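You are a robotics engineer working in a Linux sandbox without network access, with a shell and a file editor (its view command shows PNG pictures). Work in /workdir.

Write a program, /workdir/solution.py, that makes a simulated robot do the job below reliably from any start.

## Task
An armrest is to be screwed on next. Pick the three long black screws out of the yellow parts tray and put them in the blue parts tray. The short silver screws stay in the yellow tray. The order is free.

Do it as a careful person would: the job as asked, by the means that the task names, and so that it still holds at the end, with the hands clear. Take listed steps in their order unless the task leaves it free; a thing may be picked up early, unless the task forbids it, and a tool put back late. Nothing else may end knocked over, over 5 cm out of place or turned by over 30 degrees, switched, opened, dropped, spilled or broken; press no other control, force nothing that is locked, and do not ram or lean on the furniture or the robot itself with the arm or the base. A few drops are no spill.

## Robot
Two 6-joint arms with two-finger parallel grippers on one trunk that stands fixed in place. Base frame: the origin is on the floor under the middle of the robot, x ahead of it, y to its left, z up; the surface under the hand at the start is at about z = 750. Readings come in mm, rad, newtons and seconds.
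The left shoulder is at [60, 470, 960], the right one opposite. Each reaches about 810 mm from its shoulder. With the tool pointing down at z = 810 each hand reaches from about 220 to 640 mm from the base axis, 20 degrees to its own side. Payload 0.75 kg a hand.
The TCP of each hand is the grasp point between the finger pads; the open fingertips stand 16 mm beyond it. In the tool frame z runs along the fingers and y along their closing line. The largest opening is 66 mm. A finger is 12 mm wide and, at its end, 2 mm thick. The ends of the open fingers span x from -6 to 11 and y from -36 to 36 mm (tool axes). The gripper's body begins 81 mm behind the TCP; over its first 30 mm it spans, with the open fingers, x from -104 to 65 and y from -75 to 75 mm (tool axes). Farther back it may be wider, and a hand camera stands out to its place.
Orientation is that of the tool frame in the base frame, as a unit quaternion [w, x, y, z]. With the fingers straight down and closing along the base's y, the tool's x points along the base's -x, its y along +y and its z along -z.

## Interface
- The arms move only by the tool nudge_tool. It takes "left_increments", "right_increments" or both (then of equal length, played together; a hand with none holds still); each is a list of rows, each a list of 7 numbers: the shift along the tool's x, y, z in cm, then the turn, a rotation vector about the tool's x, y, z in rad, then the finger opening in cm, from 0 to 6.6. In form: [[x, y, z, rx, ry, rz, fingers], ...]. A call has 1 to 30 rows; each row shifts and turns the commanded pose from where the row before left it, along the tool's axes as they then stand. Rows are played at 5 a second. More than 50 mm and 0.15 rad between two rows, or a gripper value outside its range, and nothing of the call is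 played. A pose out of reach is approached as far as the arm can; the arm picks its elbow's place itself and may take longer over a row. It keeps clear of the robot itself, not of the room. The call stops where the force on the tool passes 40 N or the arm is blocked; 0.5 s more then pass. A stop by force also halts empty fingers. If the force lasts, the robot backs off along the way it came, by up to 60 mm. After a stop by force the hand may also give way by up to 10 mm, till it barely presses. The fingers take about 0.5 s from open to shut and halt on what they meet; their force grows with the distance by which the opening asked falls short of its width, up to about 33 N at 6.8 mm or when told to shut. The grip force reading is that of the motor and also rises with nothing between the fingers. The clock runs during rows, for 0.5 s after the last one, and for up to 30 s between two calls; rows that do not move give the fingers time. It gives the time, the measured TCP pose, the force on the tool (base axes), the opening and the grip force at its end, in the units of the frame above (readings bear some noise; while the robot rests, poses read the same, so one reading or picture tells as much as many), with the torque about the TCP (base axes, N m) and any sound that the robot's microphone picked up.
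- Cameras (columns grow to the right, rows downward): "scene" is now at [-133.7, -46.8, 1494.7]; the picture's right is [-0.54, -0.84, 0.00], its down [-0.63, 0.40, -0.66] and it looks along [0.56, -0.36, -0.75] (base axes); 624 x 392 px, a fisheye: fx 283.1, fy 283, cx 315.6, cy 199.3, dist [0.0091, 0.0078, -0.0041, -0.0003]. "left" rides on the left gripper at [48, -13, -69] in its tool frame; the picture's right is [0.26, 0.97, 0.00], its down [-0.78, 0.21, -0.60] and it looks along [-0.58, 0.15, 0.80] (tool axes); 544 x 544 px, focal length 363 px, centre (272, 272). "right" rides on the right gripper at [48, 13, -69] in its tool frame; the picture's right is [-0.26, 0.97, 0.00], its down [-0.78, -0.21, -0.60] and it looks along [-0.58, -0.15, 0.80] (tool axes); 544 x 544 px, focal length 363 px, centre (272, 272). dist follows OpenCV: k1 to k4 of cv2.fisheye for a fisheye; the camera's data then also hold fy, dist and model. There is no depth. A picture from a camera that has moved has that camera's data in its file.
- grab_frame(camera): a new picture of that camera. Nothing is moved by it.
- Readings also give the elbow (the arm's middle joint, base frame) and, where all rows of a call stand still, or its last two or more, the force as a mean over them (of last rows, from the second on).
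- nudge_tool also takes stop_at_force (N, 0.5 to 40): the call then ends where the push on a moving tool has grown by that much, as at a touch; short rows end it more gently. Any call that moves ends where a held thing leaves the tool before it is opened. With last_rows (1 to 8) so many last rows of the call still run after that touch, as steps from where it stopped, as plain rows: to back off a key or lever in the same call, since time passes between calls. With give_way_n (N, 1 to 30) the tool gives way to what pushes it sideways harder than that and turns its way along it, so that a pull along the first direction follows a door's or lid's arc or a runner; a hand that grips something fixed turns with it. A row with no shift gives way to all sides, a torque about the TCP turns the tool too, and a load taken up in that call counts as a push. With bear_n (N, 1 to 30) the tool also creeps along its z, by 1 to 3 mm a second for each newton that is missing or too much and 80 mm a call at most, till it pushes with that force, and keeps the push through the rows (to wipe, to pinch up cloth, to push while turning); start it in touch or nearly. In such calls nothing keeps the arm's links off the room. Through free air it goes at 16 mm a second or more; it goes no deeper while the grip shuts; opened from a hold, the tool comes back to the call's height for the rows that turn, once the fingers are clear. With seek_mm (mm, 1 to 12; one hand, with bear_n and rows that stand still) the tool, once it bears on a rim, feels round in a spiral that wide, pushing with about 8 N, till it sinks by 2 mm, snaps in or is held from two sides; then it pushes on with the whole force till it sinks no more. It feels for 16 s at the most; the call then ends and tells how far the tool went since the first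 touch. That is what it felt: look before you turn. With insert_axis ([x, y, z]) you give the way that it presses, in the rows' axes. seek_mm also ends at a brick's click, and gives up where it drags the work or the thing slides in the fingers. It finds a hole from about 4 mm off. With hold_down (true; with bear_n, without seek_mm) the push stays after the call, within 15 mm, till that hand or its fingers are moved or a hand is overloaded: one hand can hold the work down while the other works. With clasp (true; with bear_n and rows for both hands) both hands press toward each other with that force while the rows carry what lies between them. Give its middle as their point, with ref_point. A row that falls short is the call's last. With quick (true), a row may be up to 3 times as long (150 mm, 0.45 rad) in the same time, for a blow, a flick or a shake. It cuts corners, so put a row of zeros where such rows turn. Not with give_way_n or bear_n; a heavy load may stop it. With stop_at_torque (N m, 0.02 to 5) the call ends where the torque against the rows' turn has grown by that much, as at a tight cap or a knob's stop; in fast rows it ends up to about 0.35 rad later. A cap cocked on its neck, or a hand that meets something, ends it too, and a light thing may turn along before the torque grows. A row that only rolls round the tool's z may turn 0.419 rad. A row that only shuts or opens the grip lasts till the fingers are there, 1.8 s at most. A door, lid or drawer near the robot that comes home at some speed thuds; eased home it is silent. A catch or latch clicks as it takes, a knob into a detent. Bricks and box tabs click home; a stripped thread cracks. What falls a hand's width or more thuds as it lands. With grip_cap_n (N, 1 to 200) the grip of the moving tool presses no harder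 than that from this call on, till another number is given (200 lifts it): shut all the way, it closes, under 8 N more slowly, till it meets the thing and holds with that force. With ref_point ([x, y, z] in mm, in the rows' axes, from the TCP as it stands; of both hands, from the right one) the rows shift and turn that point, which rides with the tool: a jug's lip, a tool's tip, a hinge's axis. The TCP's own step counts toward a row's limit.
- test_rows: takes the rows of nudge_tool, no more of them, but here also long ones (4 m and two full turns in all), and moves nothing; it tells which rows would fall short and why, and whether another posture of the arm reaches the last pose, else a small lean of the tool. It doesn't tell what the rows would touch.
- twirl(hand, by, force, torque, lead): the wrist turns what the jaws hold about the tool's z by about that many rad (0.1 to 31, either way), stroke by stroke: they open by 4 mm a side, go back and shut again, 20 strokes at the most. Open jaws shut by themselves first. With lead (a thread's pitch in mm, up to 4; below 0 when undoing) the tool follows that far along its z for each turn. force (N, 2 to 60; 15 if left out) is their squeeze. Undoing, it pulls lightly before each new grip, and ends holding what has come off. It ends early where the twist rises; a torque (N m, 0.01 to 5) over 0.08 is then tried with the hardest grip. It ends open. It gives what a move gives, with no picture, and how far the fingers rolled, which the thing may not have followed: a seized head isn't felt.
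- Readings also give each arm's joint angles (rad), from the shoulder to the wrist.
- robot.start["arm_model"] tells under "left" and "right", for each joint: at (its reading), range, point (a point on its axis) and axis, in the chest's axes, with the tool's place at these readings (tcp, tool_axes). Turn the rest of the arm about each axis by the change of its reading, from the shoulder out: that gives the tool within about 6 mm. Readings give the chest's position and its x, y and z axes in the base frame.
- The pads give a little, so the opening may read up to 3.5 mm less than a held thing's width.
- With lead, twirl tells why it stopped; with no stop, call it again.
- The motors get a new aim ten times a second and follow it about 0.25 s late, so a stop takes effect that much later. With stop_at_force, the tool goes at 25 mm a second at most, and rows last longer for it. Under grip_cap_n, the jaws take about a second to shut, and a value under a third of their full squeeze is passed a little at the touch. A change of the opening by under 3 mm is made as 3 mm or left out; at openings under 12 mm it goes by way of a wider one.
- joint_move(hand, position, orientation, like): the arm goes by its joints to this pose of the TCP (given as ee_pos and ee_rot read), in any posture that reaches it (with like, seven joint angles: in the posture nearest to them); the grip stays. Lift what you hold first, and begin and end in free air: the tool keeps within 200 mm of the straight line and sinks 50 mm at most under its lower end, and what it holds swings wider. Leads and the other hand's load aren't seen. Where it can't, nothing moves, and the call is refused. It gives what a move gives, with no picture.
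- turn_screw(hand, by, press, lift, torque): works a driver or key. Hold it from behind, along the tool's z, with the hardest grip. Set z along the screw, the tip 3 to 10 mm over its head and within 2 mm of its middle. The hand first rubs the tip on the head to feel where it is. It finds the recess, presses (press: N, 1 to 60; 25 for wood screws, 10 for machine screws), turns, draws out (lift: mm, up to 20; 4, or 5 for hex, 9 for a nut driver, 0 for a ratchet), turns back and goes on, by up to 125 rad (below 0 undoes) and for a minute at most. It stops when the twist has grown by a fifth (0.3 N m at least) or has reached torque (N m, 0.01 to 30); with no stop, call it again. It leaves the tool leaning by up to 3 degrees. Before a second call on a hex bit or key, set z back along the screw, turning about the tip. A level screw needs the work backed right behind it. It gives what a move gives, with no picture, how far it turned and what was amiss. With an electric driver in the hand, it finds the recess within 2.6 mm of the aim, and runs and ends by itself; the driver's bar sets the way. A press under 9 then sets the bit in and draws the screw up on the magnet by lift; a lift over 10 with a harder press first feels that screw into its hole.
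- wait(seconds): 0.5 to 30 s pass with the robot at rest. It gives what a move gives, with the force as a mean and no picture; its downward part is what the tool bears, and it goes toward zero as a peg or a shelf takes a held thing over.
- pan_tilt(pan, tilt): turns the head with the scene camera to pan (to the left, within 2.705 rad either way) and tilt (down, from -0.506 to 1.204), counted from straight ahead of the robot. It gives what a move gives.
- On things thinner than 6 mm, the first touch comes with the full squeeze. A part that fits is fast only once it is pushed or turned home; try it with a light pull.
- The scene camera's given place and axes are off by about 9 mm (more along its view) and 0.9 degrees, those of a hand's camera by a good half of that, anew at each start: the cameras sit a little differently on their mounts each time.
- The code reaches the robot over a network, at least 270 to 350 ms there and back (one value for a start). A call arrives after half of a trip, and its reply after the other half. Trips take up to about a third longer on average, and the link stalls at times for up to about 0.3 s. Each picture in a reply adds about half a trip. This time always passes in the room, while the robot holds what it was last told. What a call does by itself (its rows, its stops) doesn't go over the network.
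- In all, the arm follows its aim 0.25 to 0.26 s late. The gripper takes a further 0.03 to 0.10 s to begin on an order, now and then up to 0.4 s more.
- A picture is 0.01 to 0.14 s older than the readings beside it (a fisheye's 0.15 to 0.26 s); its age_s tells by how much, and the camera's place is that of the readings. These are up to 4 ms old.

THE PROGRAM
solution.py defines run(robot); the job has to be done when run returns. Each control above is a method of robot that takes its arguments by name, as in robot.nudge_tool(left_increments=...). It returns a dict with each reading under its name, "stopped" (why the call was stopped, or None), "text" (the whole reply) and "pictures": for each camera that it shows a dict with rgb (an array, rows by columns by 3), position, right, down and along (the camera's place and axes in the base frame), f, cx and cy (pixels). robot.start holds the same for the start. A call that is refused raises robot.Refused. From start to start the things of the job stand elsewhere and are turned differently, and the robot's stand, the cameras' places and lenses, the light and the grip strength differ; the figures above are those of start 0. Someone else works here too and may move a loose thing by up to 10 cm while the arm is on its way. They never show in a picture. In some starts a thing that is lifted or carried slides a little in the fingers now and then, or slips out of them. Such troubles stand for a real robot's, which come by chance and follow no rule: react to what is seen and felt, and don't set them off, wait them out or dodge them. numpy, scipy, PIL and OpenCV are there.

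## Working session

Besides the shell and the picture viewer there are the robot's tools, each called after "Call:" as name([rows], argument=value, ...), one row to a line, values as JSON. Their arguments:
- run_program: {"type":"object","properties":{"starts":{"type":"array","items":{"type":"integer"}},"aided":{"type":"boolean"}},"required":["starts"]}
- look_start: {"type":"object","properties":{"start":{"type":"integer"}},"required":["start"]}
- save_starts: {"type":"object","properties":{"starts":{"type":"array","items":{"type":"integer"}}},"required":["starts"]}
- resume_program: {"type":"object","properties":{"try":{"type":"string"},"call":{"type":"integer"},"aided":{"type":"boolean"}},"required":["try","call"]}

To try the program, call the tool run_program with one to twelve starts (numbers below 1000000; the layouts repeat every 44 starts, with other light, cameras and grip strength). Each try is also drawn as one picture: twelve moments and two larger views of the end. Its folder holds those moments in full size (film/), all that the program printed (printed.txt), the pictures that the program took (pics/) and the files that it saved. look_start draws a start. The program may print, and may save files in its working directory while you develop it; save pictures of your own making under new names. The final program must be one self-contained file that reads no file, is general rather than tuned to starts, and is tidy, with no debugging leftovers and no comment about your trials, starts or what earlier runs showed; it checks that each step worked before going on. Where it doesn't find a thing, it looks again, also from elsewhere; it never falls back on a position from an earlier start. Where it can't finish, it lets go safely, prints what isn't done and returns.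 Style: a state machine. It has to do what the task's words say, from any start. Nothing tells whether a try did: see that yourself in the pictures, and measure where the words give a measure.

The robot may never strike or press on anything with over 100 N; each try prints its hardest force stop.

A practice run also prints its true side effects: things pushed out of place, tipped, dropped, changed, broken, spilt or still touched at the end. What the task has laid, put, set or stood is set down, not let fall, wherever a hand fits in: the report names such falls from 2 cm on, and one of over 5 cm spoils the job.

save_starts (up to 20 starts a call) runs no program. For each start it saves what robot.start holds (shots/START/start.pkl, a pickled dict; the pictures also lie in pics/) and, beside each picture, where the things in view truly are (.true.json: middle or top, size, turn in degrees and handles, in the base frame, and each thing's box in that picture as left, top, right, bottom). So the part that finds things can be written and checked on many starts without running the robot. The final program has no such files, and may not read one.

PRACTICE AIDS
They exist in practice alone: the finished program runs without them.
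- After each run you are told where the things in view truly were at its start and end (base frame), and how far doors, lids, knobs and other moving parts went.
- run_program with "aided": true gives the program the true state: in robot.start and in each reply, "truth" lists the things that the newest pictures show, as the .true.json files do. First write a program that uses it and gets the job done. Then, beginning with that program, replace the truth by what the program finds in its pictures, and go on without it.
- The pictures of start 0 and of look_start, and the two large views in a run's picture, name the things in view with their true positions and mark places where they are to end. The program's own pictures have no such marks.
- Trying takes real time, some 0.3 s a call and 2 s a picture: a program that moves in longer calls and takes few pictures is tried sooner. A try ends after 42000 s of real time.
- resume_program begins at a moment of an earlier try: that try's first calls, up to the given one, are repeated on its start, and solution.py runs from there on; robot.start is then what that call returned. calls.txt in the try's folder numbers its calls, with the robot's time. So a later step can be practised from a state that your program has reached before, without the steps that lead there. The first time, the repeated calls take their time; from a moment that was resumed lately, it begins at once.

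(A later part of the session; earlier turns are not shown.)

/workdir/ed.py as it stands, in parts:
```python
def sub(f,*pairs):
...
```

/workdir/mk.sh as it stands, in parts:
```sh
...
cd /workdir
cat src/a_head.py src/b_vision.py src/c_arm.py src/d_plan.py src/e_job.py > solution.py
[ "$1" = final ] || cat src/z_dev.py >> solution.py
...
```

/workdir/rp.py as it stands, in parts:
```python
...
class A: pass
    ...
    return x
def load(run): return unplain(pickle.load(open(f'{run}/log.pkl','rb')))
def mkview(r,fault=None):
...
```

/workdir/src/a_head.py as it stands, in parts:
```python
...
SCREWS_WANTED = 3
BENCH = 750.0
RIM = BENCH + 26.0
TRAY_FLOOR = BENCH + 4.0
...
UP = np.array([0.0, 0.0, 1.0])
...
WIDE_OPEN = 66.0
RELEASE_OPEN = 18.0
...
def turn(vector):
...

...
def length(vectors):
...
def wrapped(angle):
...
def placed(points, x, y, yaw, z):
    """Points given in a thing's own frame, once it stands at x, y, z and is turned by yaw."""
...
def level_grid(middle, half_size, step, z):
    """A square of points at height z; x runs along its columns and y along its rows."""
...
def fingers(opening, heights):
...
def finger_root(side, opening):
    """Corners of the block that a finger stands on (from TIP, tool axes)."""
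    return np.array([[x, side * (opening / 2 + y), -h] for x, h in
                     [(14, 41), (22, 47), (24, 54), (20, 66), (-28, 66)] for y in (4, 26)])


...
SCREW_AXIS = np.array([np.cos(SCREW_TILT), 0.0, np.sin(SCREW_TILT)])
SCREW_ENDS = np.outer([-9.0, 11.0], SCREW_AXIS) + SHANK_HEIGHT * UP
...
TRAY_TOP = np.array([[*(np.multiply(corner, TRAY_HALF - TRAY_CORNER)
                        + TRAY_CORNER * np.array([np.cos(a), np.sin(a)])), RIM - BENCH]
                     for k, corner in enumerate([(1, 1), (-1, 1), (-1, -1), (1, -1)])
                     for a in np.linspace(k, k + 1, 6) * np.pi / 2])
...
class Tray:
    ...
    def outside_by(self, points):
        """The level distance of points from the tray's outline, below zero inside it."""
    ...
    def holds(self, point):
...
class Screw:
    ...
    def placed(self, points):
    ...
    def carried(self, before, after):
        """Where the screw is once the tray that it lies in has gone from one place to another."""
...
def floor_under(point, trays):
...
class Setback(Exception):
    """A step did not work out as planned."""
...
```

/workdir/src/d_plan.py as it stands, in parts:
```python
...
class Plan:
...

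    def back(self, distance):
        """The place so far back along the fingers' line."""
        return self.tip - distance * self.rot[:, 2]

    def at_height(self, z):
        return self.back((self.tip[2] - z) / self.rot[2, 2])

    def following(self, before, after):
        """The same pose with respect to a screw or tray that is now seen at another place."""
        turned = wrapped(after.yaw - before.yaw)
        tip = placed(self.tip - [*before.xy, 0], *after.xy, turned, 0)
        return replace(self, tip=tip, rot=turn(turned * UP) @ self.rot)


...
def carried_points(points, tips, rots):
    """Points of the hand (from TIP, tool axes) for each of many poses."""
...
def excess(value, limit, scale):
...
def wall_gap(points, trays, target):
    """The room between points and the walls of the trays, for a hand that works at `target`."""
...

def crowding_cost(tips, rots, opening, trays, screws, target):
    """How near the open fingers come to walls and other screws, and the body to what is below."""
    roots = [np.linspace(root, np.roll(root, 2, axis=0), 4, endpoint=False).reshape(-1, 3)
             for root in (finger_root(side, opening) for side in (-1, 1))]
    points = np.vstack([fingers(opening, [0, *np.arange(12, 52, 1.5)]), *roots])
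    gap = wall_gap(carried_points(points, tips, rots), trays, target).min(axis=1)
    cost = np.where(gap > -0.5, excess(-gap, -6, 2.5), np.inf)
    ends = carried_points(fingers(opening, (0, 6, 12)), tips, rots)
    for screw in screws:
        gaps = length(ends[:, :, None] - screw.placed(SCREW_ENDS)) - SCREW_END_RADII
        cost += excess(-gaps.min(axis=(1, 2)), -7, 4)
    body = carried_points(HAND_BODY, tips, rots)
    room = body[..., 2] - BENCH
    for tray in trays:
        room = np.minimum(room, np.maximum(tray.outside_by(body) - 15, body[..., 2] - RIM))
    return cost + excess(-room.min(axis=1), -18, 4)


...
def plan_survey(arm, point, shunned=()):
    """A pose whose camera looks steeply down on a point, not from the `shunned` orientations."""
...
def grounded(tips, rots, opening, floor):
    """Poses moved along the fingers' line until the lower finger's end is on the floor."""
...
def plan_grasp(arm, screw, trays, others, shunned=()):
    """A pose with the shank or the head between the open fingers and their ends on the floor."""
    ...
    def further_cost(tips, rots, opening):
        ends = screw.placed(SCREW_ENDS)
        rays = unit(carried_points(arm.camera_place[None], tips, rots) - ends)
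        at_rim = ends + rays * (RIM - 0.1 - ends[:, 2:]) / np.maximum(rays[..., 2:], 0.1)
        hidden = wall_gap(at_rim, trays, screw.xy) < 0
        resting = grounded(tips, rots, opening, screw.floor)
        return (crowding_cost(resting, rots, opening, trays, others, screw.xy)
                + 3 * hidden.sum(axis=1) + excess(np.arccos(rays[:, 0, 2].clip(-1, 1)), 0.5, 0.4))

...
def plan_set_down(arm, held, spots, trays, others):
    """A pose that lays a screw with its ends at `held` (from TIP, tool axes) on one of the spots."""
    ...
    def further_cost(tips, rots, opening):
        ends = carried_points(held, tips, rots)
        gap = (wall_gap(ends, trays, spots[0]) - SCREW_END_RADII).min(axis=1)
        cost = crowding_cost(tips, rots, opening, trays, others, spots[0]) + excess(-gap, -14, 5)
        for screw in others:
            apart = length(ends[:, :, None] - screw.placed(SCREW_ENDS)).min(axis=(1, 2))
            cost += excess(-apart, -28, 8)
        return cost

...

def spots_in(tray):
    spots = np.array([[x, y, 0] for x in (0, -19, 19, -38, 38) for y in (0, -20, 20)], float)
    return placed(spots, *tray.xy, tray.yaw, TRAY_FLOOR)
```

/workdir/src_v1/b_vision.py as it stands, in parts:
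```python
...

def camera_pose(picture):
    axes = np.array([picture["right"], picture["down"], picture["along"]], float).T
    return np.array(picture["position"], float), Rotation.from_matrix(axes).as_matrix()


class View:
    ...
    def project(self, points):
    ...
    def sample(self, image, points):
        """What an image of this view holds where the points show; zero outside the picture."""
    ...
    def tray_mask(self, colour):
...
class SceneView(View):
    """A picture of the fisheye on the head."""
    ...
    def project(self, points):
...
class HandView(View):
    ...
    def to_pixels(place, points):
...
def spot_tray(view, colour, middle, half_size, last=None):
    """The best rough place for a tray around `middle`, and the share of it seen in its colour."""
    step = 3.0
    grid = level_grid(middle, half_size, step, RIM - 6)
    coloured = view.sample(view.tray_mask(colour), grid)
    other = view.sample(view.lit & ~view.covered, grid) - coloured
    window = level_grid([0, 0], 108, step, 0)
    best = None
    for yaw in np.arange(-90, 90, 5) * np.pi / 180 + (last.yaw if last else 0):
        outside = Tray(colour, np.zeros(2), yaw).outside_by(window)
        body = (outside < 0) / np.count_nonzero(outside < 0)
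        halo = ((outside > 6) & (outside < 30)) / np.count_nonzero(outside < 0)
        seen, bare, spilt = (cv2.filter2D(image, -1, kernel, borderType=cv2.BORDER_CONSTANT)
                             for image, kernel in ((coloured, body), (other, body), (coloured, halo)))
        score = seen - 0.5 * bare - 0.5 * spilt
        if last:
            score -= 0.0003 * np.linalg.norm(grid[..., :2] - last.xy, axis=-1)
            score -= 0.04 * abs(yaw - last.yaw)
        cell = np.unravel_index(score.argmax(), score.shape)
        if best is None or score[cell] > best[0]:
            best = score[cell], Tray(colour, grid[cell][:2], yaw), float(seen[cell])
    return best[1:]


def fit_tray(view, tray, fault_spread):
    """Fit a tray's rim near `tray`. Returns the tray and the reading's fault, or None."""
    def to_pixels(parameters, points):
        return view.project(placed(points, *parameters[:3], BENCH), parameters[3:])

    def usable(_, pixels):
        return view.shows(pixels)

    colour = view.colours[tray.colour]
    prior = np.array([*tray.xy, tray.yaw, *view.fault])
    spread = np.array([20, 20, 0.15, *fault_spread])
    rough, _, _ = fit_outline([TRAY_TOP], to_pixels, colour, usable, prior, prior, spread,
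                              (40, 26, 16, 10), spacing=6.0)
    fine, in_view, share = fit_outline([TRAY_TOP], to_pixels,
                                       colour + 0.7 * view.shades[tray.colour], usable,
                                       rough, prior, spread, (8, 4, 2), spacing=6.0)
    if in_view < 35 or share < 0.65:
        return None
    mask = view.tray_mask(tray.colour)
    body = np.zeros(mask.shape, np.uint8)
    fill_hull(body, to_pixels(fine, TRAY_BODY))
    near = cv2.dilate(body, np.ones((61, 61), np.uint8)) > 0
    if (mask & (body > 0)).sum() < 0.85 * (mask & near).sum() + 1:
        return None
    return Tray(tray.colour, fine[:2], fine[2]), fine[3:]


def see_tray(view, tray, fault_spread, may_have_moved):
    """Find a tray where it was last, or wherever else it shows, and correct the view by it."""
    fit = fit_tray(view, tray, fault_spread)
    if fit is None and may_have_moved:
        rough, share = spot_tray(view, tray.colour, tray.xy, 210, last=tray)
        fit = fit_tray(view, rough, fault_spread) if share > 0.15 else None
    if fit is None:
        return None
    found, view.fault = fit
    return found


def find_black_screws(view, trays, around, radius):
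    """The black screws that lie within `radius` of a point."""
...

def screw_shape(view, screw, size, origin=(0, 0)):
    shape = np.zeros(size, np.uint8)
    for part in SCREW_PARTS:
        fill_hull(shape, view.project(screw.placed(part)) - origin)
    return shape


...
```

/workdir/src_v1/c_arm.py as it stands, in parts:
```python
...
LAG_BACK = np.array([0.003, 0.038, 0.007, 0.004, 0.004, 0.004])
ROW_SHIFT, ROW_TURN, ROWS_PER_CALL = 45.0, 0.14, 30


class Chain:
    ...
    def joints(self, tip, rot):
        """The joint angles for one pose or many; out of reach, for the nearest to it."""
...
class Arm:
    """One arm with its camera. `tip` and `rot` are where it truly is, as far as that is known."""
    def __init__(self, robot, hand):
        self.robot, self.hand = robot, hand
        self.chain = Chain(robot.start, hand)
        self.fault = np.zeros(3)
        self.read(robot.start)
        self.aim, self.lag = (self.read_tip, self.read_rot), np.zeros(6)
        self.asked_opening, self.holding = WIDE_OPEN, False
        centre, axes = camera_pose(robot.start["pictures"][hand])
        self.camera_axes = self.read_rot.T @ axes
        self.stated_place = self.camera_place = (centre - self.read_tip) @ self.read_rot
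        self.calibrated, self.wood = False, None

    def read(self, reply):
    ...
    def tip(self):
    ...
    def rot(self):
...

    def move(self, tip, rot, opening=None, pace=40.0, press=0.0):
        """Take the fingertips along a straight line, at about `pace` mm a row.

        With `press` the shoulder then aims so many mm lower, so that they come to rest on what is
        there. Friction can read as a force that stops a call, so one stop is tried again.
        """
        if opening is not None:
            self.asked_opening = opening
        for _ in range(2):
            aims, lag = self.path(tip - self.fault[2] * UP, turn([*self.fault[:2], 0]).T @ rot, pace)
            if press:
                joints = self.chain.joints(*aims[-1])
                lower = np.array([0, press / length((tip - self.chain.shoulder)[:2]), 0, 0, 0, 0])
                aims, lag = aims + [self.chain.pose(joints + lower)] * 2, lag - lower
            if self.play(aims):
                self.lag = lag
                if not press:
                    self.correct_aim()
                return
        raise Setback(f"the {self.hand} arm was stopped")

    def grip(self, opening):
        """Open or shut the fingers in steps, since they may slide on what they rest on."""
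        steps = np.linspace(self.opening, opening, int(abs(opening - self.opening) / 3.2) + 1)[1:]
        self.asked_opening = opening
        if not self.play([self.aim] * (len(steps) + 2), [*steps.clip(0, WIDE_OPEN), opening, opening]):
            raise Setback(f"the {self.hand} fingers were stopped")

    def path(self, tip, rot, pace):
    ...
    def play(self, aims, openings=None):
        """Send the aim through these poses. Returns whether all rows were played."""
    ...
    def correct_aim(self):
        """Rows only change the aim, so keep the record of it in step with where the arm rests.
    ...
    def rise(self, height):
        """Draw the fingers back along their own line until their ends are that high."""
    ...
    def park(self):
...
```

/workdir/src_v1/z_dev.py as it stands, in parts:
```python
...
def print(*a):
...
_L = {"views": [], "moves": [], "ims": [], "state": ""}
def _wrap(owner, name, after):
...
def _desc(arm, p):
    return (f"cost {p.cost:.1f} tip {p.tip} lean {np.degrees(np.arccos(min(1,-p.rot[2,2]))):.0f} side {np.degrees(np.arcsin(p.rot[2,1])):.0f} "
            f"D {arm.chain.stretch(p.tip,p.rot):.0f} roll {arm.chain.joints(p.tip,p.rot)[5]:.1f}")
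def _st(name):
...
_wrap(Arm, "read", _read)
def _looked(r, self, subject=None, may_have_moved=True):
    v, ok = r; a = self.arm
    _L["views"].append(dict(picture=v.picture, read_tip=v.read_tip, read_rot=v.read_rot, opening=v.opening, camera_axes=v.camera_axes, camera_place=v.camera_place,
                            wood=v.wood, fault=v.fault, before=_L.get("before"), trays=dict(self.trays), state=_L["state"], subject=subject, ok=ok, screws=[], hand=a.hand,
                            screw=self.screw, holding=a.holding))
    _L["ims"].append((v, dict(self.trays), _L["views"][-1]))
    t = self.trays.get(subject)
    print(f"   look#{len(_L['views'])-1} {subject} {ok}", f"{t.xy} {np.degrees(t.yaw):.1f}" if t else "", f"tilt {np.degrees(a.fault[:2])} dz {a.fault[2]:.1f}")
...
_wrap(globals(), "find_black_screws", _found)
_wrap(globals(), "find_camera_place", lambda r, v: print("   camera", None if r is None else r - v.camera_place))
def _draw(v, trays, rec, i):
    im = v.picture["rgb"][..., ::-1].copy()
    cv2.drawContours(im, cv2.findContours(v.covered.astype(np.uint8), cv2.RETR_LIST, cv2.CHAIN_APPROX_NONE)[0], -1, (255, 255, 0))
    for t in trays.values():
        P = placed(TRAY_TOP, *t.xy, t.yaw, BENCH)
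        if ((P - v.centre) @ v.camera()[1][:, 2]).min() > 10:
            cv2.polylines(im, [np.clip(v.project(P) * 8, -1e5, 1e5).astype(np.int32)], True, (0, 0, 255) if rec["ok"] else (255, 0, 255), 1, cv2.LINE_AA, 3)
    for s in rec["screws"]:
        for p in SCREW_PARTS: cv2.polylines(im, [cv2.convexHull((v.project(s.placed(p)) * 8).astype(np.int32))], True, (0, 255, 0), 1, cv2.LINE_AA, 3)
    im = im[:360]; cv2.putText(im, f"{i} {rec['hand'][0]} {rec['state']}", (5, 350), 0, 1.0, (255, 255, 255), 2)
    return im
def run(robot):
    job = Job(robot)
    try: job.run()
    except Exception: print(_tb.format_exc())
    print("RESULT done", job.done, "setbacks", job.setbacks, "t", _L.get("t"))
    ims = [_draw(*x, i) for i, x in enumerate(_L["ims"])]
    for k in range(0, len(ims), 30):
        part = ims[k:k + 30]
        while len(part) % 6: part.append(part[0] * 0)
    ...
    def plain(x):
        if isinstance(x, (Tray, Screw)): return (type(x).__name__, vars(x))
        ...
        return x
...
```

View /workdir/a.png

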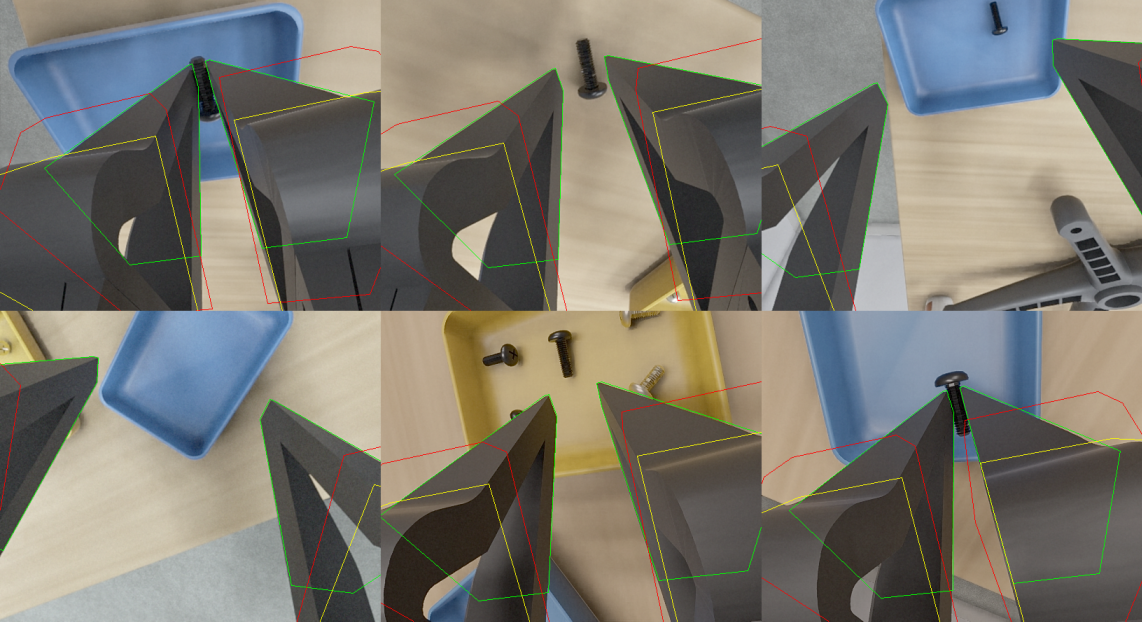

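```bash
cd /workdir && python - <<'EOF'
from ed import sub
sub('src/a_head.py',
'''    return np.array([[x, side * (opening / 2 + y), -h] for x, h in
                     [(14, 41), (22, 47), (24, 54), (20, 66), (-28, 66)] for y in (4, 26)])
''','''    return np.array([[x, side * (opening / 2 + y), -h] for y in (6, 38)
                     for x, h in [(15, 51), (19, 58), (20, 70), (-30, 70)]])
''')
sub('src/d_plan.py',
'''def crowding_cost(tips, rots, opening, trays, screws, target):''','''def crowding_cost(tips, rots, opening, trays, screws, target, ease):''',
'''    """How near the open fingers come to walls and other screws, and the body to what is below."""
    roots = [np.linspace(root, np.roll(root, 2, axis=0), 4, endpoint=False).reshape(-1, 3)
             for root in (finger_root(side, opening) for side in (-1, 1))]
    points = np.vstack([fingers(opening, [0, *np.arange(12, 52, 1.5)]), *roots])
    gap = wall_gap(carried_points(points, tips, rots), trays, target).min(axis=1)
    cost = np.where(gap > -0.5, excess(-gap, -6, 2.5), np.inf)
''','''    """How much nearer than `ease` the open fingers come to walls and screws; likewise the body."""
    gap = finger_gap(tips, rots, opening, trays, target)
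    cost = np.where(gap > -0.5, excess(-gap, -ease, 0.4 * ease), np.inf)
''',
'cost += excess(-gaps.min(axis=(1, 2)), -7, 4)','cost += excess(-gaps.min(axis=(1, 2)), -ease, 0.5 * ease)',
'def crowding_cost','''def finger_gap(tips, rots, opening, trays, target):
    edges = fingers(opening, [0, *np.arange(12, 42, 1.5), *range(42, 72, 3)])
    return wall_gap(carried_points(edges, tips, rots), trays, target).min(axis=1)


def crowding_cost''',
'crowding_cost(resting, rots, opening, trays, others, screw.xy)','crowding_cost(resting, rots, opening, trays, others, screw.xy, 6.0)',
'''        cost = crowding_cost(tips, rots, opening, trays, others, spots[0]) + excess(-gap, -14, 5)
''','''        cost = crowding_cost(tips, rots, opening, trays, others, spots[0], 13.0) + excess(-gap, -14, 5)
''',
'cost += excess(-apart, -28, 8)','cost += excess(-apart, -25, 7)',
'''def spots_in(tray):''','''def handover_spot(scene, arms, trays):
    """A place on the bare bench, well clear of its edges and the trays, that both hands reach."""
    step = 5.0
    grid = level_grid(np.mean([tray.xy for tray in trays], axis=0), 260, step, BENCH)
    bare = np.pad(cv2.medianBlur(scene.bare(grid).astype(np.uint8), 5), 1)
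    room = step * cv2.distanceTransform(bare, cv2.DIST_L2, 5)[1:-1, 1:-1]
    room = np.min([room] + [tray.outside_by(grid) for tray in trays], axis=0)
    reach = np.max([length(grid[..., :2] - arm.chain.shoulder[:2]) for arm in arms], axis=0)
    cost = np.where(room > 30, excess(reach, 570, 50) + excess(-room, -70, 10), np.inf)
    return grid.reshape(-1, 3)[cost.argmin()] if np.isfinite(cost.min()) else None


def spots_in(tray):''',
'''    def following(self, before, after):
        """The same pose with respect to a screw or tray that is now seen at another place."""''','''    def following(self, before, after):
        """The same pose with respect to a screw that is now seen at another place."""''',
'''    def back(self, distance):
        """The place so far back along the fingers' line."""
        return self.tip - distance * self.rot[:, 2]

    def at_height(self, z):
        return self.back((self.tip[2] - z) / self.rot[2, 2])
''','''    def raised(self, height):
        """The place so much higher, back along the fingers' line."""
        return self.tip + height * self.rot[:, 2] / self.rot[2, 2]
''')
sub('src/b_vision.py',
'''    grid = level_grid(middle, half_size, step, RIM - 6)
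    coloured = view.sample(view.tray_mask(colour), grid)
    other = view.sample(view.lit & ~view.covered, grid) - coloured
''','''    grid, mask = level_grid(middle, half_size, step, RIM - 2), view.tray_mask(colour)
    coloured = view.sample(mask, grid)
    other = view.sample(view.lit & ~view.covered & ~mask & (view.value < GLARE), grid)
''',
'def camera_pose(picture):','GLARE = 250.0\n\n\ndef camera_pose(picture):',
'''def fit_tray(view, tray, fault_spread):
    """Fit a tray's rim near `tray`. Returns the tray and the reading's fault, or None."""''','''def fit_tray(view, tray):
    """Fit the rim of a tray that shows nearly whole. Returns it with the reading's fault, or None."""''',
'''    spread = np.array([20, 20, 0.15, *fault_spread])
''','''    spread = np.array([20, 20, 0.15, 0.04, 0.04, 8])
''',
'''    if in_view < 35 or share < 0.65:
        return None
''','''    rim = to_pixels(fine, TRAY_TOP).astype(np.float32)
    if 6.0 * in_view < 0.6 * cv2.arcLength(rim, True) or share < 0.65:
        return None
''',
'''def see_tray(view, tray, fault_spread, may_have_moved):
    """Find a tray where it was last, or wherever else it shows, and correct the view by it."""
    fit = fit_tray(view, tray, fault_spread)
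    if fit is None and may_have_moved:
        rough, share = spot_tray(view, tray.colour, tray.xy, 210, last=tray)
        fit = fit_tray(view, rough, fault_spread) if share > 0.15 else None
    if fit is None:
        return None
    found, view.fault = fit
    return found


''','',
'''def screw_shape(''','''def find_silver_screws(view, tray, black):
    """The small pale things in the yellow tray, each as a screw of unknown heading."""
    grid = level_grid(tray.xy, 80, 1.0, TRAY_FLOOR + 4)
    colour = view.sample(view.colours[tray.colour], grid)
    ground = cv2.morphologyEx(colour, cv2.MORPH_CLOSE,
                              cv2.getStructuringElement(cv2.MORPH_ELLIPSE, (19, 19)))
    pale = (colour < 0.7 * ground) & (tray.outside_by(grid) < -8)
    pale &= view.sample(view.covered, grid) == 0
    _, _, boxes, middles = cv2.connectedComponentsWithStats(pale.astype(np.uint8))
    spots = grid[0, 0, :2] + middles[1:][boxes[1:, cv2.CC_STAT_AREA] > 30]
    return [Screw(spot, yaw, TRAY_FLOOR) for spot in spots for yaw in (0, np.pi / 2)
            if all(length(spot - screw.xy) > 12 for screw in black)]


def screw_shape(''')
sub('src/c_arm.py',
'''        self.fault = np.zeros(3)
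''','''        self.fault, self.height_bias = np.zeros(3), 0.0
''',
'''    def move(self, tip''','''    def take_bearings(self, fault):
        """Adopt the fault that a tray's rim has shown, less what touches have shown to be wrong."""
        self.fault = fault - self.height_bias * UP

    def note_touch(self, early):
        """Learn from a touch on a clear floor that came so many mm earlier than foreseen."""
        change = 0.7 * np.clip(early, -8, 8)
        self.height_bias += change
        self.fault = self.fault - change * UP

    def move(self, tip''',
'''                    self.correct_aim()
                return
''','''                    self.correct_aim()
                return
            if self.holding:
                self.grip(0.0)
''',
'''        steps = np.linspace(self.opening, opening, int(abs(opening - self.opening) / 3.2) + 1)[1:]
        self.asked_opening = opening
        if not self.play([self.aim] * (len(steps) + 2), [*steps.clip(0, WIDE_OPEN), opening, opening]):
            raise Setback(f"the {self.hand} fingers were stopped")
''','''        self.asked_opening = opening
        for _ in range(3):
            count = int(abs(opening - self.opening) / 3.2) + 1
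            steps = np.linspace(self.opening, opening, count)[1:].clip(0, WIDE_OPEN)
            if self.play([self.aim] * (count + 1), [*steps, opening, opening]):
                return
        raise Setback(f"the {self.hand} fingers were stopped")
''',
'''    def grip(self, opening):''','''    def touch_down(self, tip, rot):
        """Lower the fingers until they rest on something. Returns how much higher than `tip` that is."""
        for press in (PRESS, 2 * PRESS, 3 * PRESS):
            self.move(tip - (press - PRESS) * UP, rot, pace=8.0, press=PRESS)
            if self.tip[2] - tip[2] > 1.5 - press:
                break
        return self.tip[2] - tip[2]

    def grip(self, opening):''',
'ROW_SHIFT, ROW_TURN, ROWS_PER_CALL = 45.0, 0.14, 30\n','''ROW_SHIFT, ROW_TURN, ROWS_PER_CALL = 45.0, 0.14, 30
PRESS = 3.5                 # how far under a floor the fingertips aim, so that they rest on it
''')
EOF
cat > src/e_job.py <<'EOF'
# ---------------------------------------------------------------- the job

HEAD_POSES = [(0.0, 0.95), (0.35, 0.85), (-0.35, 0.85), (0.0, 1.15), (0.0, 0.7)]
CARRY_HEIGHT = RIM + 14.0   # of the lowest point: over the rims, yet a slip is only a short fall
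HELD_OPENING = (2.5, 15.0)  # what the fingers read on a shank, at the least, and on a head, at most
TYPICAL_HOLD = np.array([[-10.0, 0.0, -3.0], [10.0, 0.0, -6.5]])
MOST_SETBACKS, MOST_STEPS = 24, 200


class State(Enum):
    LOCATE = auto()         # find both trays with the scene camera
    COUNT = auto()          # count the screws in the blue tray
    SEEK = auto()           # find the next screw and choose the hand for it
    SEARCH = auto()         # look over the bench for a screw that is in neither tray
    APPROACH = auto()       # steer the fingers down around the screw
    GRASP = auto()          # shut them and lift
    CARRY = auto()          # take the screw over the blue tray
    RELAY = auto()          # take it over a spot on the bench that both hands reach
    SET_DOWN = auto()       # lower it, let go and draw back
    CONFIRM = auto()        # see that the yellow tray holds no more black screws
    FINISH = auto()


def relay_cost(screw):
    """What a detour by the bench is worth in the planner's costs; more if the screw lay there."""
    return 7.0 if screw.floor > BENCH else 20.0


class Job:
    def __init__(self, robot):
        self.robot = robot
        self.arms = [Arm(robot, hand) for hand in ("left", "right")]
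        self.arm = self.arms[0]     # the one over the bench; the other is parked
        self.witness = None         # the arm that has last seen the blue tray
        self.scene = None
        self.trays = {}
        self.delivered = []         # the black screws in the blue tray
        self.silver = []            # the silver ones in the yellow tray
        self.loose = []             # where screws were laid down or lost on the way
        self.tried = []             # the tool orientations of the tries since the last good grasp
        self.blocked = []           # where the held screw has not reached the floor
        self.screw = self.plan = self.held = None
        self.setbacks = 0
        self.done = False

    def run(self):
        state = State.LOCATE
        for _ in range(MOST_STEPS):
            if state is State.FINISH:
                break
            try:
                state = getattr(self, state.name.lower())()
            except (Setback, self.robot.Refused) as setback:
                state = self.recover(setback)
        self.finish()

    def recover(self, setback):
        print(f"Setback: {setback}.")
        self.setbacks += 1
        if isinstance(setback, Slipped):
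            self.loose.append(self.arm.tip[:2])
        if self.setbacks > MOST_SETBACKS:
            return State.FINISH
        if self.arm.holding:
            return State.CARRY if len(self.blocked) < 3 else State.RELAY
        return State.COUNT if len(self.trays) == 2 and self.setbacks % 4 else State.LOCATE

    # ------------------------------------------------------------ looking

    def note_tray(self, tray):
        if tray.colour == "blue":
            self.delivered = [screw.carried(self.trays["blue"], tray) for screw in self.delivered]
        self.trays[tray.colour] = tray

    def look_from_head(self):
        for pan, tilt in HEAD_POSES:
            self.robot.pan_tilt(pan=pan, tilt=tilt)
            yield SceneView(self.robot.grab_frame(camera="scene")["pictures"]["scene"])

    def look_down(self, place, arms, shunned):
        """A view from above of a place, by the best of these arms; None if it is out of reach."""
        plans = {arm: plan_survey(arm, place, shunned) for arm in arms}
        costs = {arm: plan.cost + 6 * (arm is not self.arm) for arm, plan in plans.items() if plan}
        if not costs:
            return None
        arm = min(costs, key=costs.get)
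        if arm is not self.arm:
            self.arm.park()
            self.arm = arm
        arm.rise(RIM + 45)
        arm.move(plans[arm].tip, plans[arm].rot, WIDE_OPEN)
        return arm.look()

    def tray_views(self, colour, arms):
        """Views of a whole tray, each from another side, corrected by its rim."""
        shunned = []
        for _ in range(4):
            last = self.trays[colour]
            view = self.look_down(last.xy, arms, shunned)
            if view is None:
                return
            fit = fit_tray(view, last)
            if fit is None:
                rough, share = spot_tray(view, colour, last.xy, 210, last)
                if share > 0.15:
                    self.note_tray(rough)
                    fit = fit_tray(view, rough)
            if length(self.trays[colour].xy - last.xy) < 45:
                shunned.append(self.arm.rot)
                if fit:
                    self.note_tray(fit[0])
                    view.fault = fit[1]
                    self.arm.take_bearings(view.fault)
                    yield view

    def screws_in(self, colour, expected, arms):
        """The black screws in a tray. Where they are not as many as expected, it looks again."""
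        most = None
        for look, view in enumerate(self.tray_views(colour, arms)):
            tray = self.trays[colour]
            screws = [screw for screw in find_black_screws(view, [tray], tray.xy, 85)
                      if tray.holds(screw.xy)]
            if colour == "blue":
                self.witness = self.arm
            else:
                self.silver = find_silver_screws(view, tray, screws)
            if len(screws) == expected or most is not None and len(screws) >= len(most) and look:
                return screws
            most = screws if most is None else most
        if most is None:
            self.trays.pop(colour)
            raise Setback(f"the {colour} tray is not where it was")
        return most

    def strays_near(self, place, arms, looks=2):
        """The black screws on the bench around a place."""
        shunned = []
        for _ in range(looks):
            view = self.look_down(place, arms, shunned)
            if view is None:
                break
            shunned.append(self.arm.rot)
            screws = [screw for screw in find_black_screws(view, self.trays.values(), place, 130)
                      if screw.floor == BENCH]
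            if screws:
                return screws
        return []

    def next_screws(self, arms):
        """The screws to choose from: those on the bench first, else those in the yellow tray."""
        while self.loose:
            screws = self.strays_near(self.loose[-1], arms)
            if screws:
                return screws
            self.loose.pop()
        return self.screws_in("yellow", max(SCREWS_WANTED - len(self.delivered), 1), arms)

    def follow_screw(self):
        """Look at the chosen screw and keep the plan on it. Returns whether it showed."""
        last = self.screw
        screws = find_black_screws(self.arm.look(), self.trays.values(), last.xy, 30)
        misfits = [length(s.xy - last.xy) + 12 * abs(wrapped(s.yaw - last.yaw)) for s in screws]
        if not screws or min(misfits) > 18:
            return False
        self.screw = replace(screws[int(np.argmin(misfits))], floor=last.floor)
        self.plan = self.plan.following(last, self.screw)
        return True

    # ------------------------------------------------------------ the states

    def locate(self):
        for arm in self.arms:
            arm.park()
        self.trays, self.delivered = {}, []
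        for self.scene in self.look_from_head():
            for colour in ("yellow", "blue"):
                tray, share = spot_tray(self.scene, colour, [520, 0], 420)
                if share > 0.55:
                    self.trays[colour] = tray
            if len(self.trays) == 2:
                return State.COUNT
        raise Setback("the scene camera does not show both trays")

    def count(self):
        self.delivered = self.screws_in("blue", len(self.delivered), self.arms)
        return State.CONFIRM if len(self.delivered) >= SCREWS_WANTED else State.SEEK

    def confirm(self):
        self.done = not self.screws_in("yellow", 0, self.arms)
        return State.FINISH if self.done else State.SEEK

    def seek(self):
        screws = self.next_screws(self.arms)
        if not screws:
            return State.SEARCH
        arm, self.screw, self.plan = self.best_grasp(self.arms, screws)
        if not arm is self.arm is self.witness:
            # The hands disagree by centimetres, so each works only from what its own camera saw.
            if plan_survey(arm, self.trays["blue"].xy):
                self.delivered = self.screws_in("blue", len(self.delivered), [arm])
            _, self.screw, self.plan = self.best_grasp([arm], self.next_screws([arm]))
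        return State.APPROACH

    def best_grasp(self, arms, screws):
        trays, options = list(self.trays.values()), []
        for arm in arms:
            onward = plan_set_down(arm, TYPICAL_HOLD, spots_in(self.trays["blue"]), trays, [])
            for screw in screws:
                others = [other for other in screws + self.silver if other is not screw]
                plan = plan_grasp(arm, screw, trays, others, self.tried)
                if plan:
                    cost = plan.cost + min(onward.cost if onward else np.inf, relay_cost(screw))
                    options.append((cost + 1.5 * (arm is not self.arm), arm, screw, plan))
        if not options:
            raise Setback("no screw is within reach")
        return min(options, key=lambda option: option[0])[1:]

    def search(self):
        yellow, blue = self.trays["yellow"].xy, self.trays["blue"].xy
        around = [110 * np.array([np.cos(way), np.sin(way)]) for way in np.arange(6) * np.pi / 3]
        for place in [(yellow + blue) / 2, *(yellow + around), *(blue + around)]:
            screws = self.strays_near(place, self.arms, looks=1)
            if screws:
                self.loose += [screw.xy for screw in screws]
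                return State.SEEK
        self.setbacks += MOST_SETBACKS // 3
        raise Setback("a black screw is nowhere to be seen")

    def approach(self):
        arm, over_rim = self.arm, RIM - self.screw.floor
        self.tried.append(self.plan.rot)
        clear = finger_gap(self.plan.tip[None], self.plan.rot[None], self.plan.opening,
                           self.trays.values(), self.screw.xy)[0] > 5
        arm.move(self.plan.raised(over_rim + 42), self.plan.rot, self.plan.opening)
        self.hover(over_rim + 16)
        for last_try in (False, False, True):
            self.hover(14)
            rest = grounded(self.plan.tip[None], self.plan.rot[None], self.plan.opening,
                            self.screw.floor)[0]
            early = arm.touch_down(self.plan.tip, self.plan.rot) - (rest - self.plan.tip)[2] - 1.0
            if clear or early < 0:
                arm.note_touch(early)
            if (self.follow_screw() and self.around_screw() or last_try) and early < 7:
                return State.GRASP
            arm.rise(self.screw.floor + 26)
        raise Setback("the fingers do not reach down to the screw")

    def hover(self, height):
        self.arm.move(self.plan.raised(height), self.plan.rot, pace=20.0)
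        if not self.follow_screw():
            raise Setback("the screw is not where it was")

    def around_screw(self):
        """Whether the screw lies between the fingers, about as planned."""
        along, across, _ = (self.plan.tip - self.arm.tip) @ self.arm.rot
        return abs(along) < 4 and abs(across) < 4

    def grasp(self):
        arm = self.arm
        ends = (self.screw.placed(SCREW_ENDS) - arm.tip) @ arm.rot
        arm.grip(0.0)
        if not HELD_OPENING[0] < arm.opening < HELD_OPENING[1]:
            arm.grip(self.plan.opening)
            raise Setback("the fingers shut on no screw")
        arm.holding, self.held, self.tried, self.blocked = True, ends * [1, 0, 1], [], []
        if self.screw.floor == BENCH and self.loose:
            self.loose.pop()
        arm.move(self.plan.raised(CARRY_HEIGHT - self.screw.floor), arm.rot, pace=20.0)
        return State.CARRY

    def carry(self):
        arm = self.arm
        arm.rise(CARRY_HEIGHT)
        for _ in range(4):
            last = self.trays["blue"]
            self.plan = plan_set_down(arm, self.held, spots_in(last), list(self.trays.values()),
                                      self.delivered + self.blocked)
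            if self.plan is None or self.plan.cost > relay_cost(self.screw) + 4:
                break
            arm.move(self.plan.raised(CARRY_HEIGHT - TRAY_FLOOR), self.plan.rot, pace=25.0)
            tray, share = spot_tray(arm.look(), "blue", last.xy, 210, last)
            if share < 0.15:
                self.find_blue_again()
            elif length(tray.xy - last.xy) + 40 * abs(tray.yaw - last.yaw) > 13:
                self.note_tray(tray)
            else:
                return State.SET_DOWN
        return State.RELAY

    def find_blue_again(self):
        for scene in self.look_from_head():
            tray, share = spot_tray(scene, "blue", self.trays["blue"].xy, 240, self.trays["blue"])
            if share > 0.4:
                self.note_tray(tray)
                return

    def relay(self):
        arm, trays = self.arm, list(self.trays.values())
        spot = handover_spot(self.scene, self.arms, trays)
        self.plan = None if spot is None else plan_set_down(arm, self.held, spot[None], trays, [])
        if self.plan is None:
            raise Setback("there is no place to lay the screw for the other hand")
        arm.rise(CARRY_HEIGHT)
        arm.move(self.plan.raised(CARRY_HEIGHT - BENCH), self.plan.rot, pace=25.0)
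        return State.SET_DOWN

    def set_down(self):
        arm, plan = self.arm, self.plan
        laid = Screw((plan.tip + plan.rot @ self.held.mean(axis=0))[:2], 0.0, TRAY_FLOOR)
        arm.move(plan.raised(14), plan.rot, pace=15.0)
        if arm.touch_down(plan.tip + UP, plan.rot) > 11:
            self.blocked.append(laid)
            raise Setback("the screw does not reach the floor")
        self.let_go()
        if self.trays["blue"].holds(laid.xy):
            self.delivered.append(laid)
        else:
            self.loose.append(laid.xy)
        return State.COUNT

    def let_go(self):
        arm = self.arm
        arm.holding = False
        arm.grip(max(RELEASE_OPEN - 4, arm.opening + 7))
        if arm.opening < RELEASE_OPEN - 7:
            raise Setback("the fingers did not open")
        arm.rise(RIM + 45)

    def lay_down_here(self):
        arm = self.arm
        if arm.holding:
            arm.touch_down(np.append(arm.tip[:2], floor_under(arm.tip, self.trays.values()) + 3), arm.rot)
            self.let_go()

    def finish(self):
        for step in [self.lay_down_here] + [arm.park for arm in self.arms]:
            try:
                step()
            except (Setback, self.robot.Refused) as setback:
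                print(f"Setback: {setback}.")
        if not self.done:
            print(f"Not done: {len(self.delivered)} of the {SCREWS_WANTED} black screws are known "
                  "to be in the blue tray.")


def run(robot):
    Job(robot).run()
EOF
python - <<'EOF'
s=open('/workdir/src/z_dev.py').read()
a=s.index('def _looked'); b=s.index('_wrap(globals(), "find_camera_place"')
s=s[:a]+'''def _looked(v, a):
    job = _L["job"]
    _L["views"].append(dict(picture=v.picture, read_tip=v.read_tip, read_rot=v.read_rot, opening=v.opening, camera_axes=v.camera_axes, camera_place=v.camera_place,
                            wood=v.wood, fault=v.fault, before=(dict(job.trays), v.fault.copy()), trays=dict(job.trays), state=_L["state"], subject=None, ok=False, screws=[], silver=[], hand=a.hand,
                            screw=job.screw, plan=vars(job.plan) if job.plan else None, holding=a.holding))
    _L["ims"].append((v, _L["views"][-1]["trays"], _L["views"][-1]))
    print(f"   look#{len(_L['views'])-1}")
_wrap(Arm, "look", _looked)
def _fitted(r, view, tray):
    rec = _L["views"][-1]; rec["subject"] = tray.colour
    if r:
        rec["trays"][tray.colour], rec["fault"], rec["ok"] = r[0], r[1], True
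        print(f"      fit {tray.colour} {r[0].xy} {np.degrees(r[0].yaw):.1f} tilt {np.degrees(r[1][:2])} dz {r[1][2]:.1f}")
    else: print(f"      fit {tray.colour} FAILED")
_wrap(globals(), "fit_tray", _fitted)
def _spotted(r, view, colour, middle, half, last=None):
    print(f"      spot {colour} {r[0].xy} {np.degrees(r[0].yaw):.0f} share {r[1]:.2f}", f"off {length(r[0].xy-last.xy):.0f} {np.degrees(r[0].yaw-last.yaw):.0f}" if last else "")
_wrap(globals(), "spot_tray", _spotted)
def _found(r, view, *a):
    _L["views"][-1]["screws"] = r
    print("      screws", *(f"{s.xy} {np.degrees(wrapped(s.yaw)):.0f}" for s in r))
_wrap(globals(), "find_black_screws", _found)
def _silver(r, *a):
    _L["views"][-1]["silver"] = r; print("      silver", *(s.xy for s in r[::2]))
_wrap(globals(), "find_silver_screws", _silver)
_wrap(Job, "around_screw", lambda r, self: print("   OFFSET", (self.plan.tip - self.arm.tip) @ self.arm.rot, r))
_wrap(Arm, "note_touch", lambda r, self, e: print(f"   early {e:.1f} bias {self.height_bias:.1f}"))
'''+s[b:]
s=s.replace('''    job = Job(robot)
''','''    job = _L["job"] = Job(robot)
''')
s=s.replace('''roll {arm.chain.joints(p.tip,p.rot)[5]:.1f}")''','''roll {arm.chain.joints(p.tip,p.rot)[5]:.1f} open {p.opening:.0f} " + (lambda j: (lambda x, al: f"s {(p.tip-[*x.xy,x.floor+4.7])@al:.0f} askew {np.degrees(np.arcsin(p.rot[:,1]@al)):.0f} gap {finger_gap(p.tip[None],p.rot[None],p.opening,j.trays.values(),p.tip)[0]:.0f}")(j.screw, turn(j.screw.yaw*UP)@SCREW_AXIS))(_L["job"]))''')
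s=s.replace('''    im = im[:360];''','''    for s in rec["silver"][::2]: cv2.circle(im, tuple(int(c) for c in v.project(np.append(s.xy, 758))), 14, (255, 0, 0), 2)
    im = im[:360];''')
open('/workdir/src/z_dev.py','w').write(s)
EOF
cd /workdir && ./mk.sh && cat > t12.py <<'EOF'
exec(open('rp.py').read())
ims=[]
for run in sorted(glob.glob('runs/008_*')):
    L=load(run);o=run[5:]+' '
    for i,r in enumerate(L['views'][:45]):
        if r['state'] in('seek','confirm') and r['ok'] and r['subject']=='yellow':
            v=mkview(r);t=r['trays']['yellow'];f=fit_tray(mkview(r,r['before'][1]),r['before'][0]['yellow'])
            S=find_silver_screws(v,t,r['screws'])[::2]
            o+='|'+('' if f else 'NOFIT')+' '.join('%.0f,%.0f'%tuple(placed(np.append(s.xy-t.xy,0),0,0,-t.yaw,0)[:2]) for s in S)
    print(o)
    rb=A();rb.start=pickle.load(open(f'shots/{run.split("start")[1]}/start.pkl','rb'));arms=[Arm(rb,h) for h in('left','right')]
    sc=SceneView(L['scene']);T=[spot_tray(sc,c,[520,0],420)[0] for c in('yellow','blue')]
    p=handover_spot(sc,arms,T);im=L['scene']['rgb'][...,::-1].copy()
    if p is not None: cv2.circle(im,tuple(int(c) for c in sc.project(p)),4,(0,0,255),-1)
    ims.append(im[60:340,130:500])
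cv2.imwrite('a.png',np.vstack([np.hstack(ims[:3]),np.hstack(ims[3:])]))
EOF
python t12.py
```

```text
1372 solution.py
008_start1 |42,-15 43,26 -35,-38 -31,33|49,-3 -29,-40 35,33 -0,26|50,-1 -28,-40 36,33|49,-1 -28,-38 34,33|49,-1 -16,-39 34,33
008_start10 |NOFIT37,-13 -33,-39 41,22 51,36|47,-24 38,-13 41,22 -38,-40 51,36|49,-26 39,-14 45,24 -40,-40 34,32|47,-24 39,-13 41,25 51,35 -39,-40|46,-20 47,24 -40,-40 36,32
008_start19 |49,-26 39,-13 41,21 52,34 34,32 -44,-39|52,-27 39,-13 42,21 52,34|52,-25 40,-13 47,24 -30,33|52,-31 39,-14 47,25|52,-21 39,-14 47,25
008_start3 |42,-21 38,-12 41,23 -37,-39 51,35|45,-22 38,-12 41,23 51,35 -38,-40 -38,34|NOFIT39,-10 41,23 52,37|36,-8 37,27 2,39|41,-18 40,22 -37,-40 51,36 34,34|51,-30 39,-15 46,22 34,32|36,-10 41,24 -36,-40 51,35 33,33|36,-12 46,22 -39,-41 34,32|38,-10 42,27 -37,-41|38,-7 39,23 52,36 -38,-39|31,7 -34,-40 51,32 33,29|31,9 35,26 51,36 -38,-39|31,9 -35,-40 33,29 51,36|52,25 32,6 35,23 -41,-41 29,34
008_start5 |52,-29 39,-13 42,21 52,34|52,-28 39,-14 41,21|52,-26 40,-14 45,21 52,34|52,-27 40,-14 46,24 -47,-36|52,-25 41,-13 47,25|39,-7 48,25|39,-7 48,25
008_start9 |40,-15 42,21 -3,32|-40,-38 52,-38 52,-25 38,-13 41,21 52,34|52,-35 -36,-39 38,-14 44,18|-42,-38 52,-27 38,-15 45,26|52,-35 -38,-38 38,-17 44,21|NOFIT52,-33 38,-16 44,20|52,-27 38,-15 45,26
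```

View /workdir/a.png

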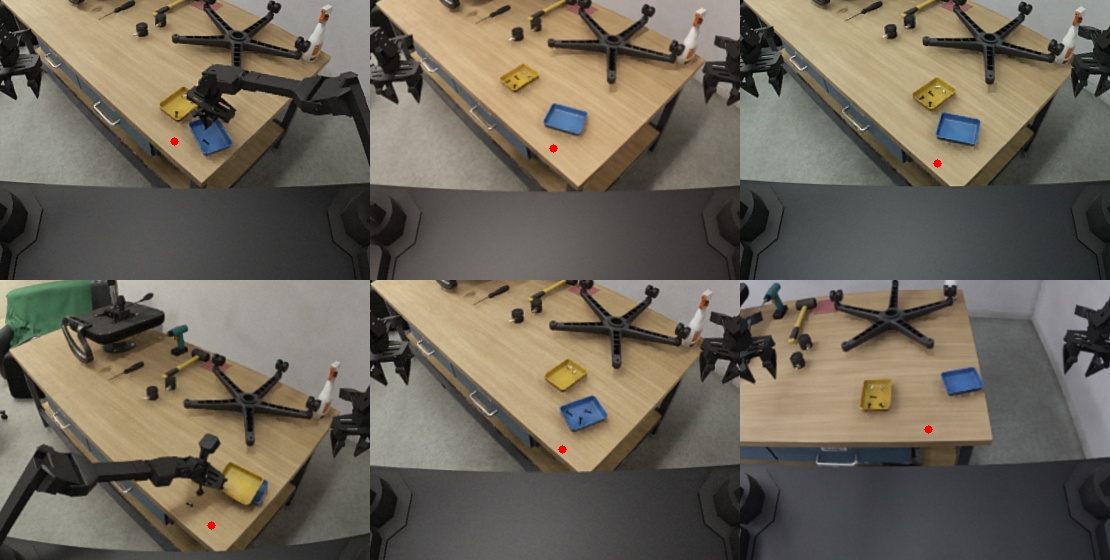

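```bash
cd /workdir && cat > t13.py <<'EOF'
exec(open('rp.py').read())
rows=[]
for run in sorted(glob.glob('runs/008_*')):
    L=load(run);r=[r for r in L['views'][:45] if r['state'] in('seek','confirm') and r['ok'] and r['subject']=='yellow'][1]
    v=mkview(r);t=r['trays']['yellow']
    grid=placed(level_grid([0,0],70,.5,0),*t.xy,t.yaw,TRAY_FLOOR+4)[30:-30]
    rgb=np.stack([v.sample(v.picture['rgb'][...,c],grid) for c in(2,1,0)],-1)
    K=cv2.getStructuringElement(cv2.MORPH_ELLIPSE,(37,37))
    c=v.sample(v.colours['yellow'],grid);g=cv2.morphologyEx(c,cv2.MORPH_CLOSE,K)
    val=v.sample(v.value,grid);gv=cv2.medianBlur(val.astype(np.uint8),41).astype(float)
    f=lambda x:np.repeat(np.clip(x*255,0,255)[...,None],3,-1)
    rows.append(np.vstack([rgb,f(c/g),f(val/gv-.3)]))
cv2.imwrite('a.png',np.hstack(rows))
EOF
python t13.py
```

```text
/workdir/t13.py:12: RuntimeWarning: invalid value encountered in divide
  rows.append(np.vstack([rgb,f(c/g),f(val/gv-.3)]))
[ WARN:0@0.700] global loadsave.cpp:1063 imwrite_ Unsupported depth image for selected encoder is fallbacked to CV_8U.
```

View /workdir/a.png

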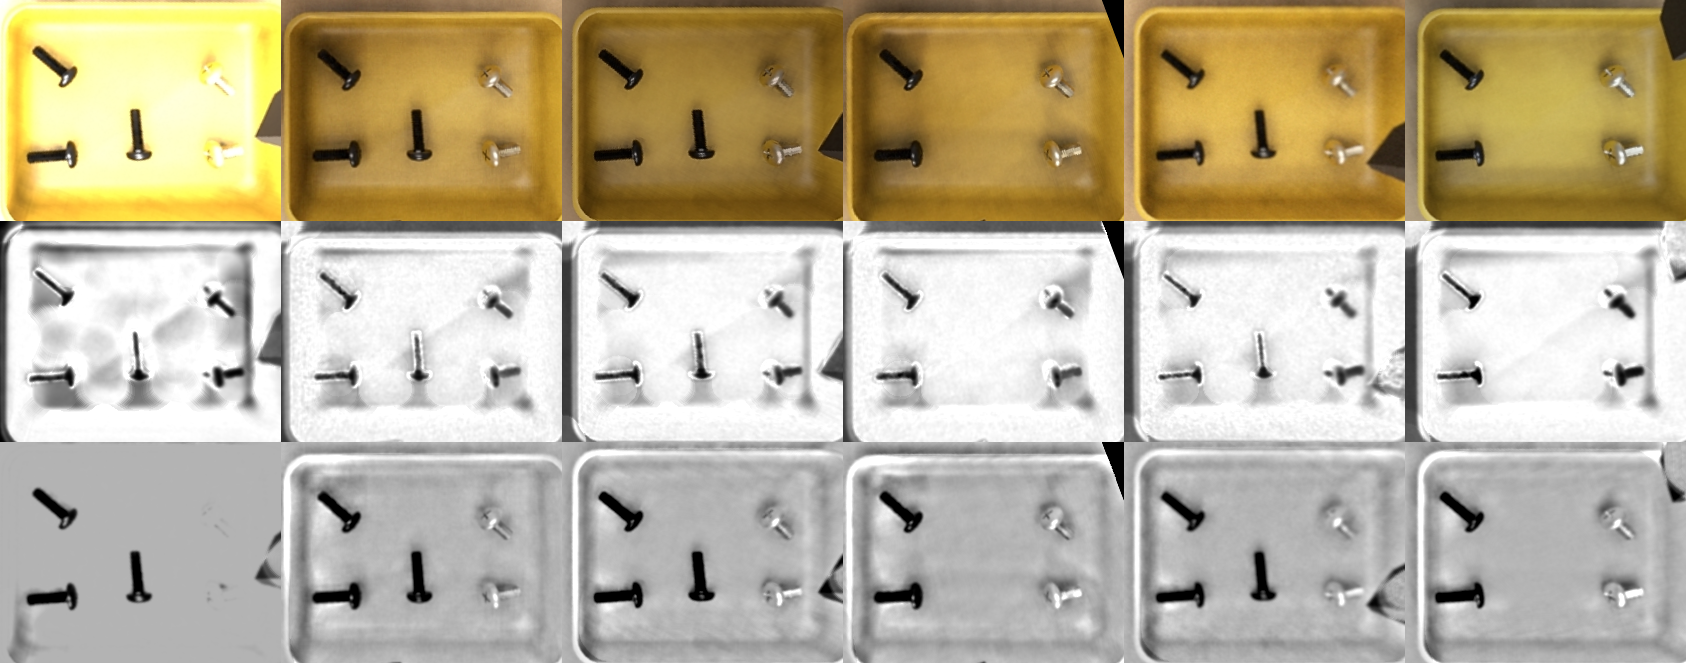

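```bash
cd /workdir && cat > t13.py <<'EOF'
exec(open('rp.py').read())
for run in sorted(glob.glob('runs/008_*')):
  L=load(run);o=run[5:]
  for r in [r for r in L['views'][:20] if r['state'] in('seek','confirm') and r['ok'] and r['subject']=='yellow'][:5]:
    v=mkview(r);t=r['trays']['yellow']
    grid=level_grid(t.xy,80,1,TRAY_FLOOR+4)
    c=v.sample(v.colours['yellow'],grid)
    d=cv2.GaussianBlur(np.abs(c-cv2.GaussianBlur(c,(0,0),1.5)),(0,0),2.5)/np.median(c[t.outside_by(grid)<0])
    ok=(t.outside_by(grid)<-11)&(cv2.dilate(v.sample(v.covered,grid),np.ones((9,9)))==0)
    for s in r['screws']: ok&=length(grid[...,:2]-s.placed(2*SCREW_AXIS)[:2])>17
    S=[placed(np.array([x,y,0]),*t.xy,t.yaw,0)[:2] for x,y in((39,-13),(42,22))]
    near=[length(grid[...,:2]-s)<15 for s in S]
    o+=' | %.3f %.3f / %.3f'%(d[near[0]&ok].max(),d[near[1]&ok].max(initial=0),d[ok&~near[0]&~near[1]].max())
  print(o)
EOF
python t13.py
```

```text
008_start1 | 0.142 0.130 / 0.070 | 0.251 0.259 / 0.120 | 0.223 0.249 / 0.102 | 0.201 0.252 / 0.119
008_start10 | 0.149 0.133 / 0.079 | 0.117 0.161 / 0.077 | 0.141 0.143 / 0.058 | 0.159 0.159 / 0.077
008_start19 | 0.139 0.157 / 0.065 | 0.117 0.128 / 0.061 | 0.123 0.125 / 0.062 | 0.134 0.121 / 0.062
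008_start3 | 0.119 0.129 / 0.079 | 0.131 0.135 / 0.075 | 0.162 0.116 / 0.207 | 0.142 0.140 / 0.093 | 0.131 0.142 / 0.078
008_start5 | 0.143 0.129 / 0.055 | 0.122 0.114 / 0.053 | 0.133 0.129 / 0.058 | 0.119 0.112 / 0.053 | 0.108 0.119 / 0.056
008_start9 | 0.175 0.165 / 0.060 | 0.167 0.163 / 0.062 | 0.109 0.137 / 0.051
```

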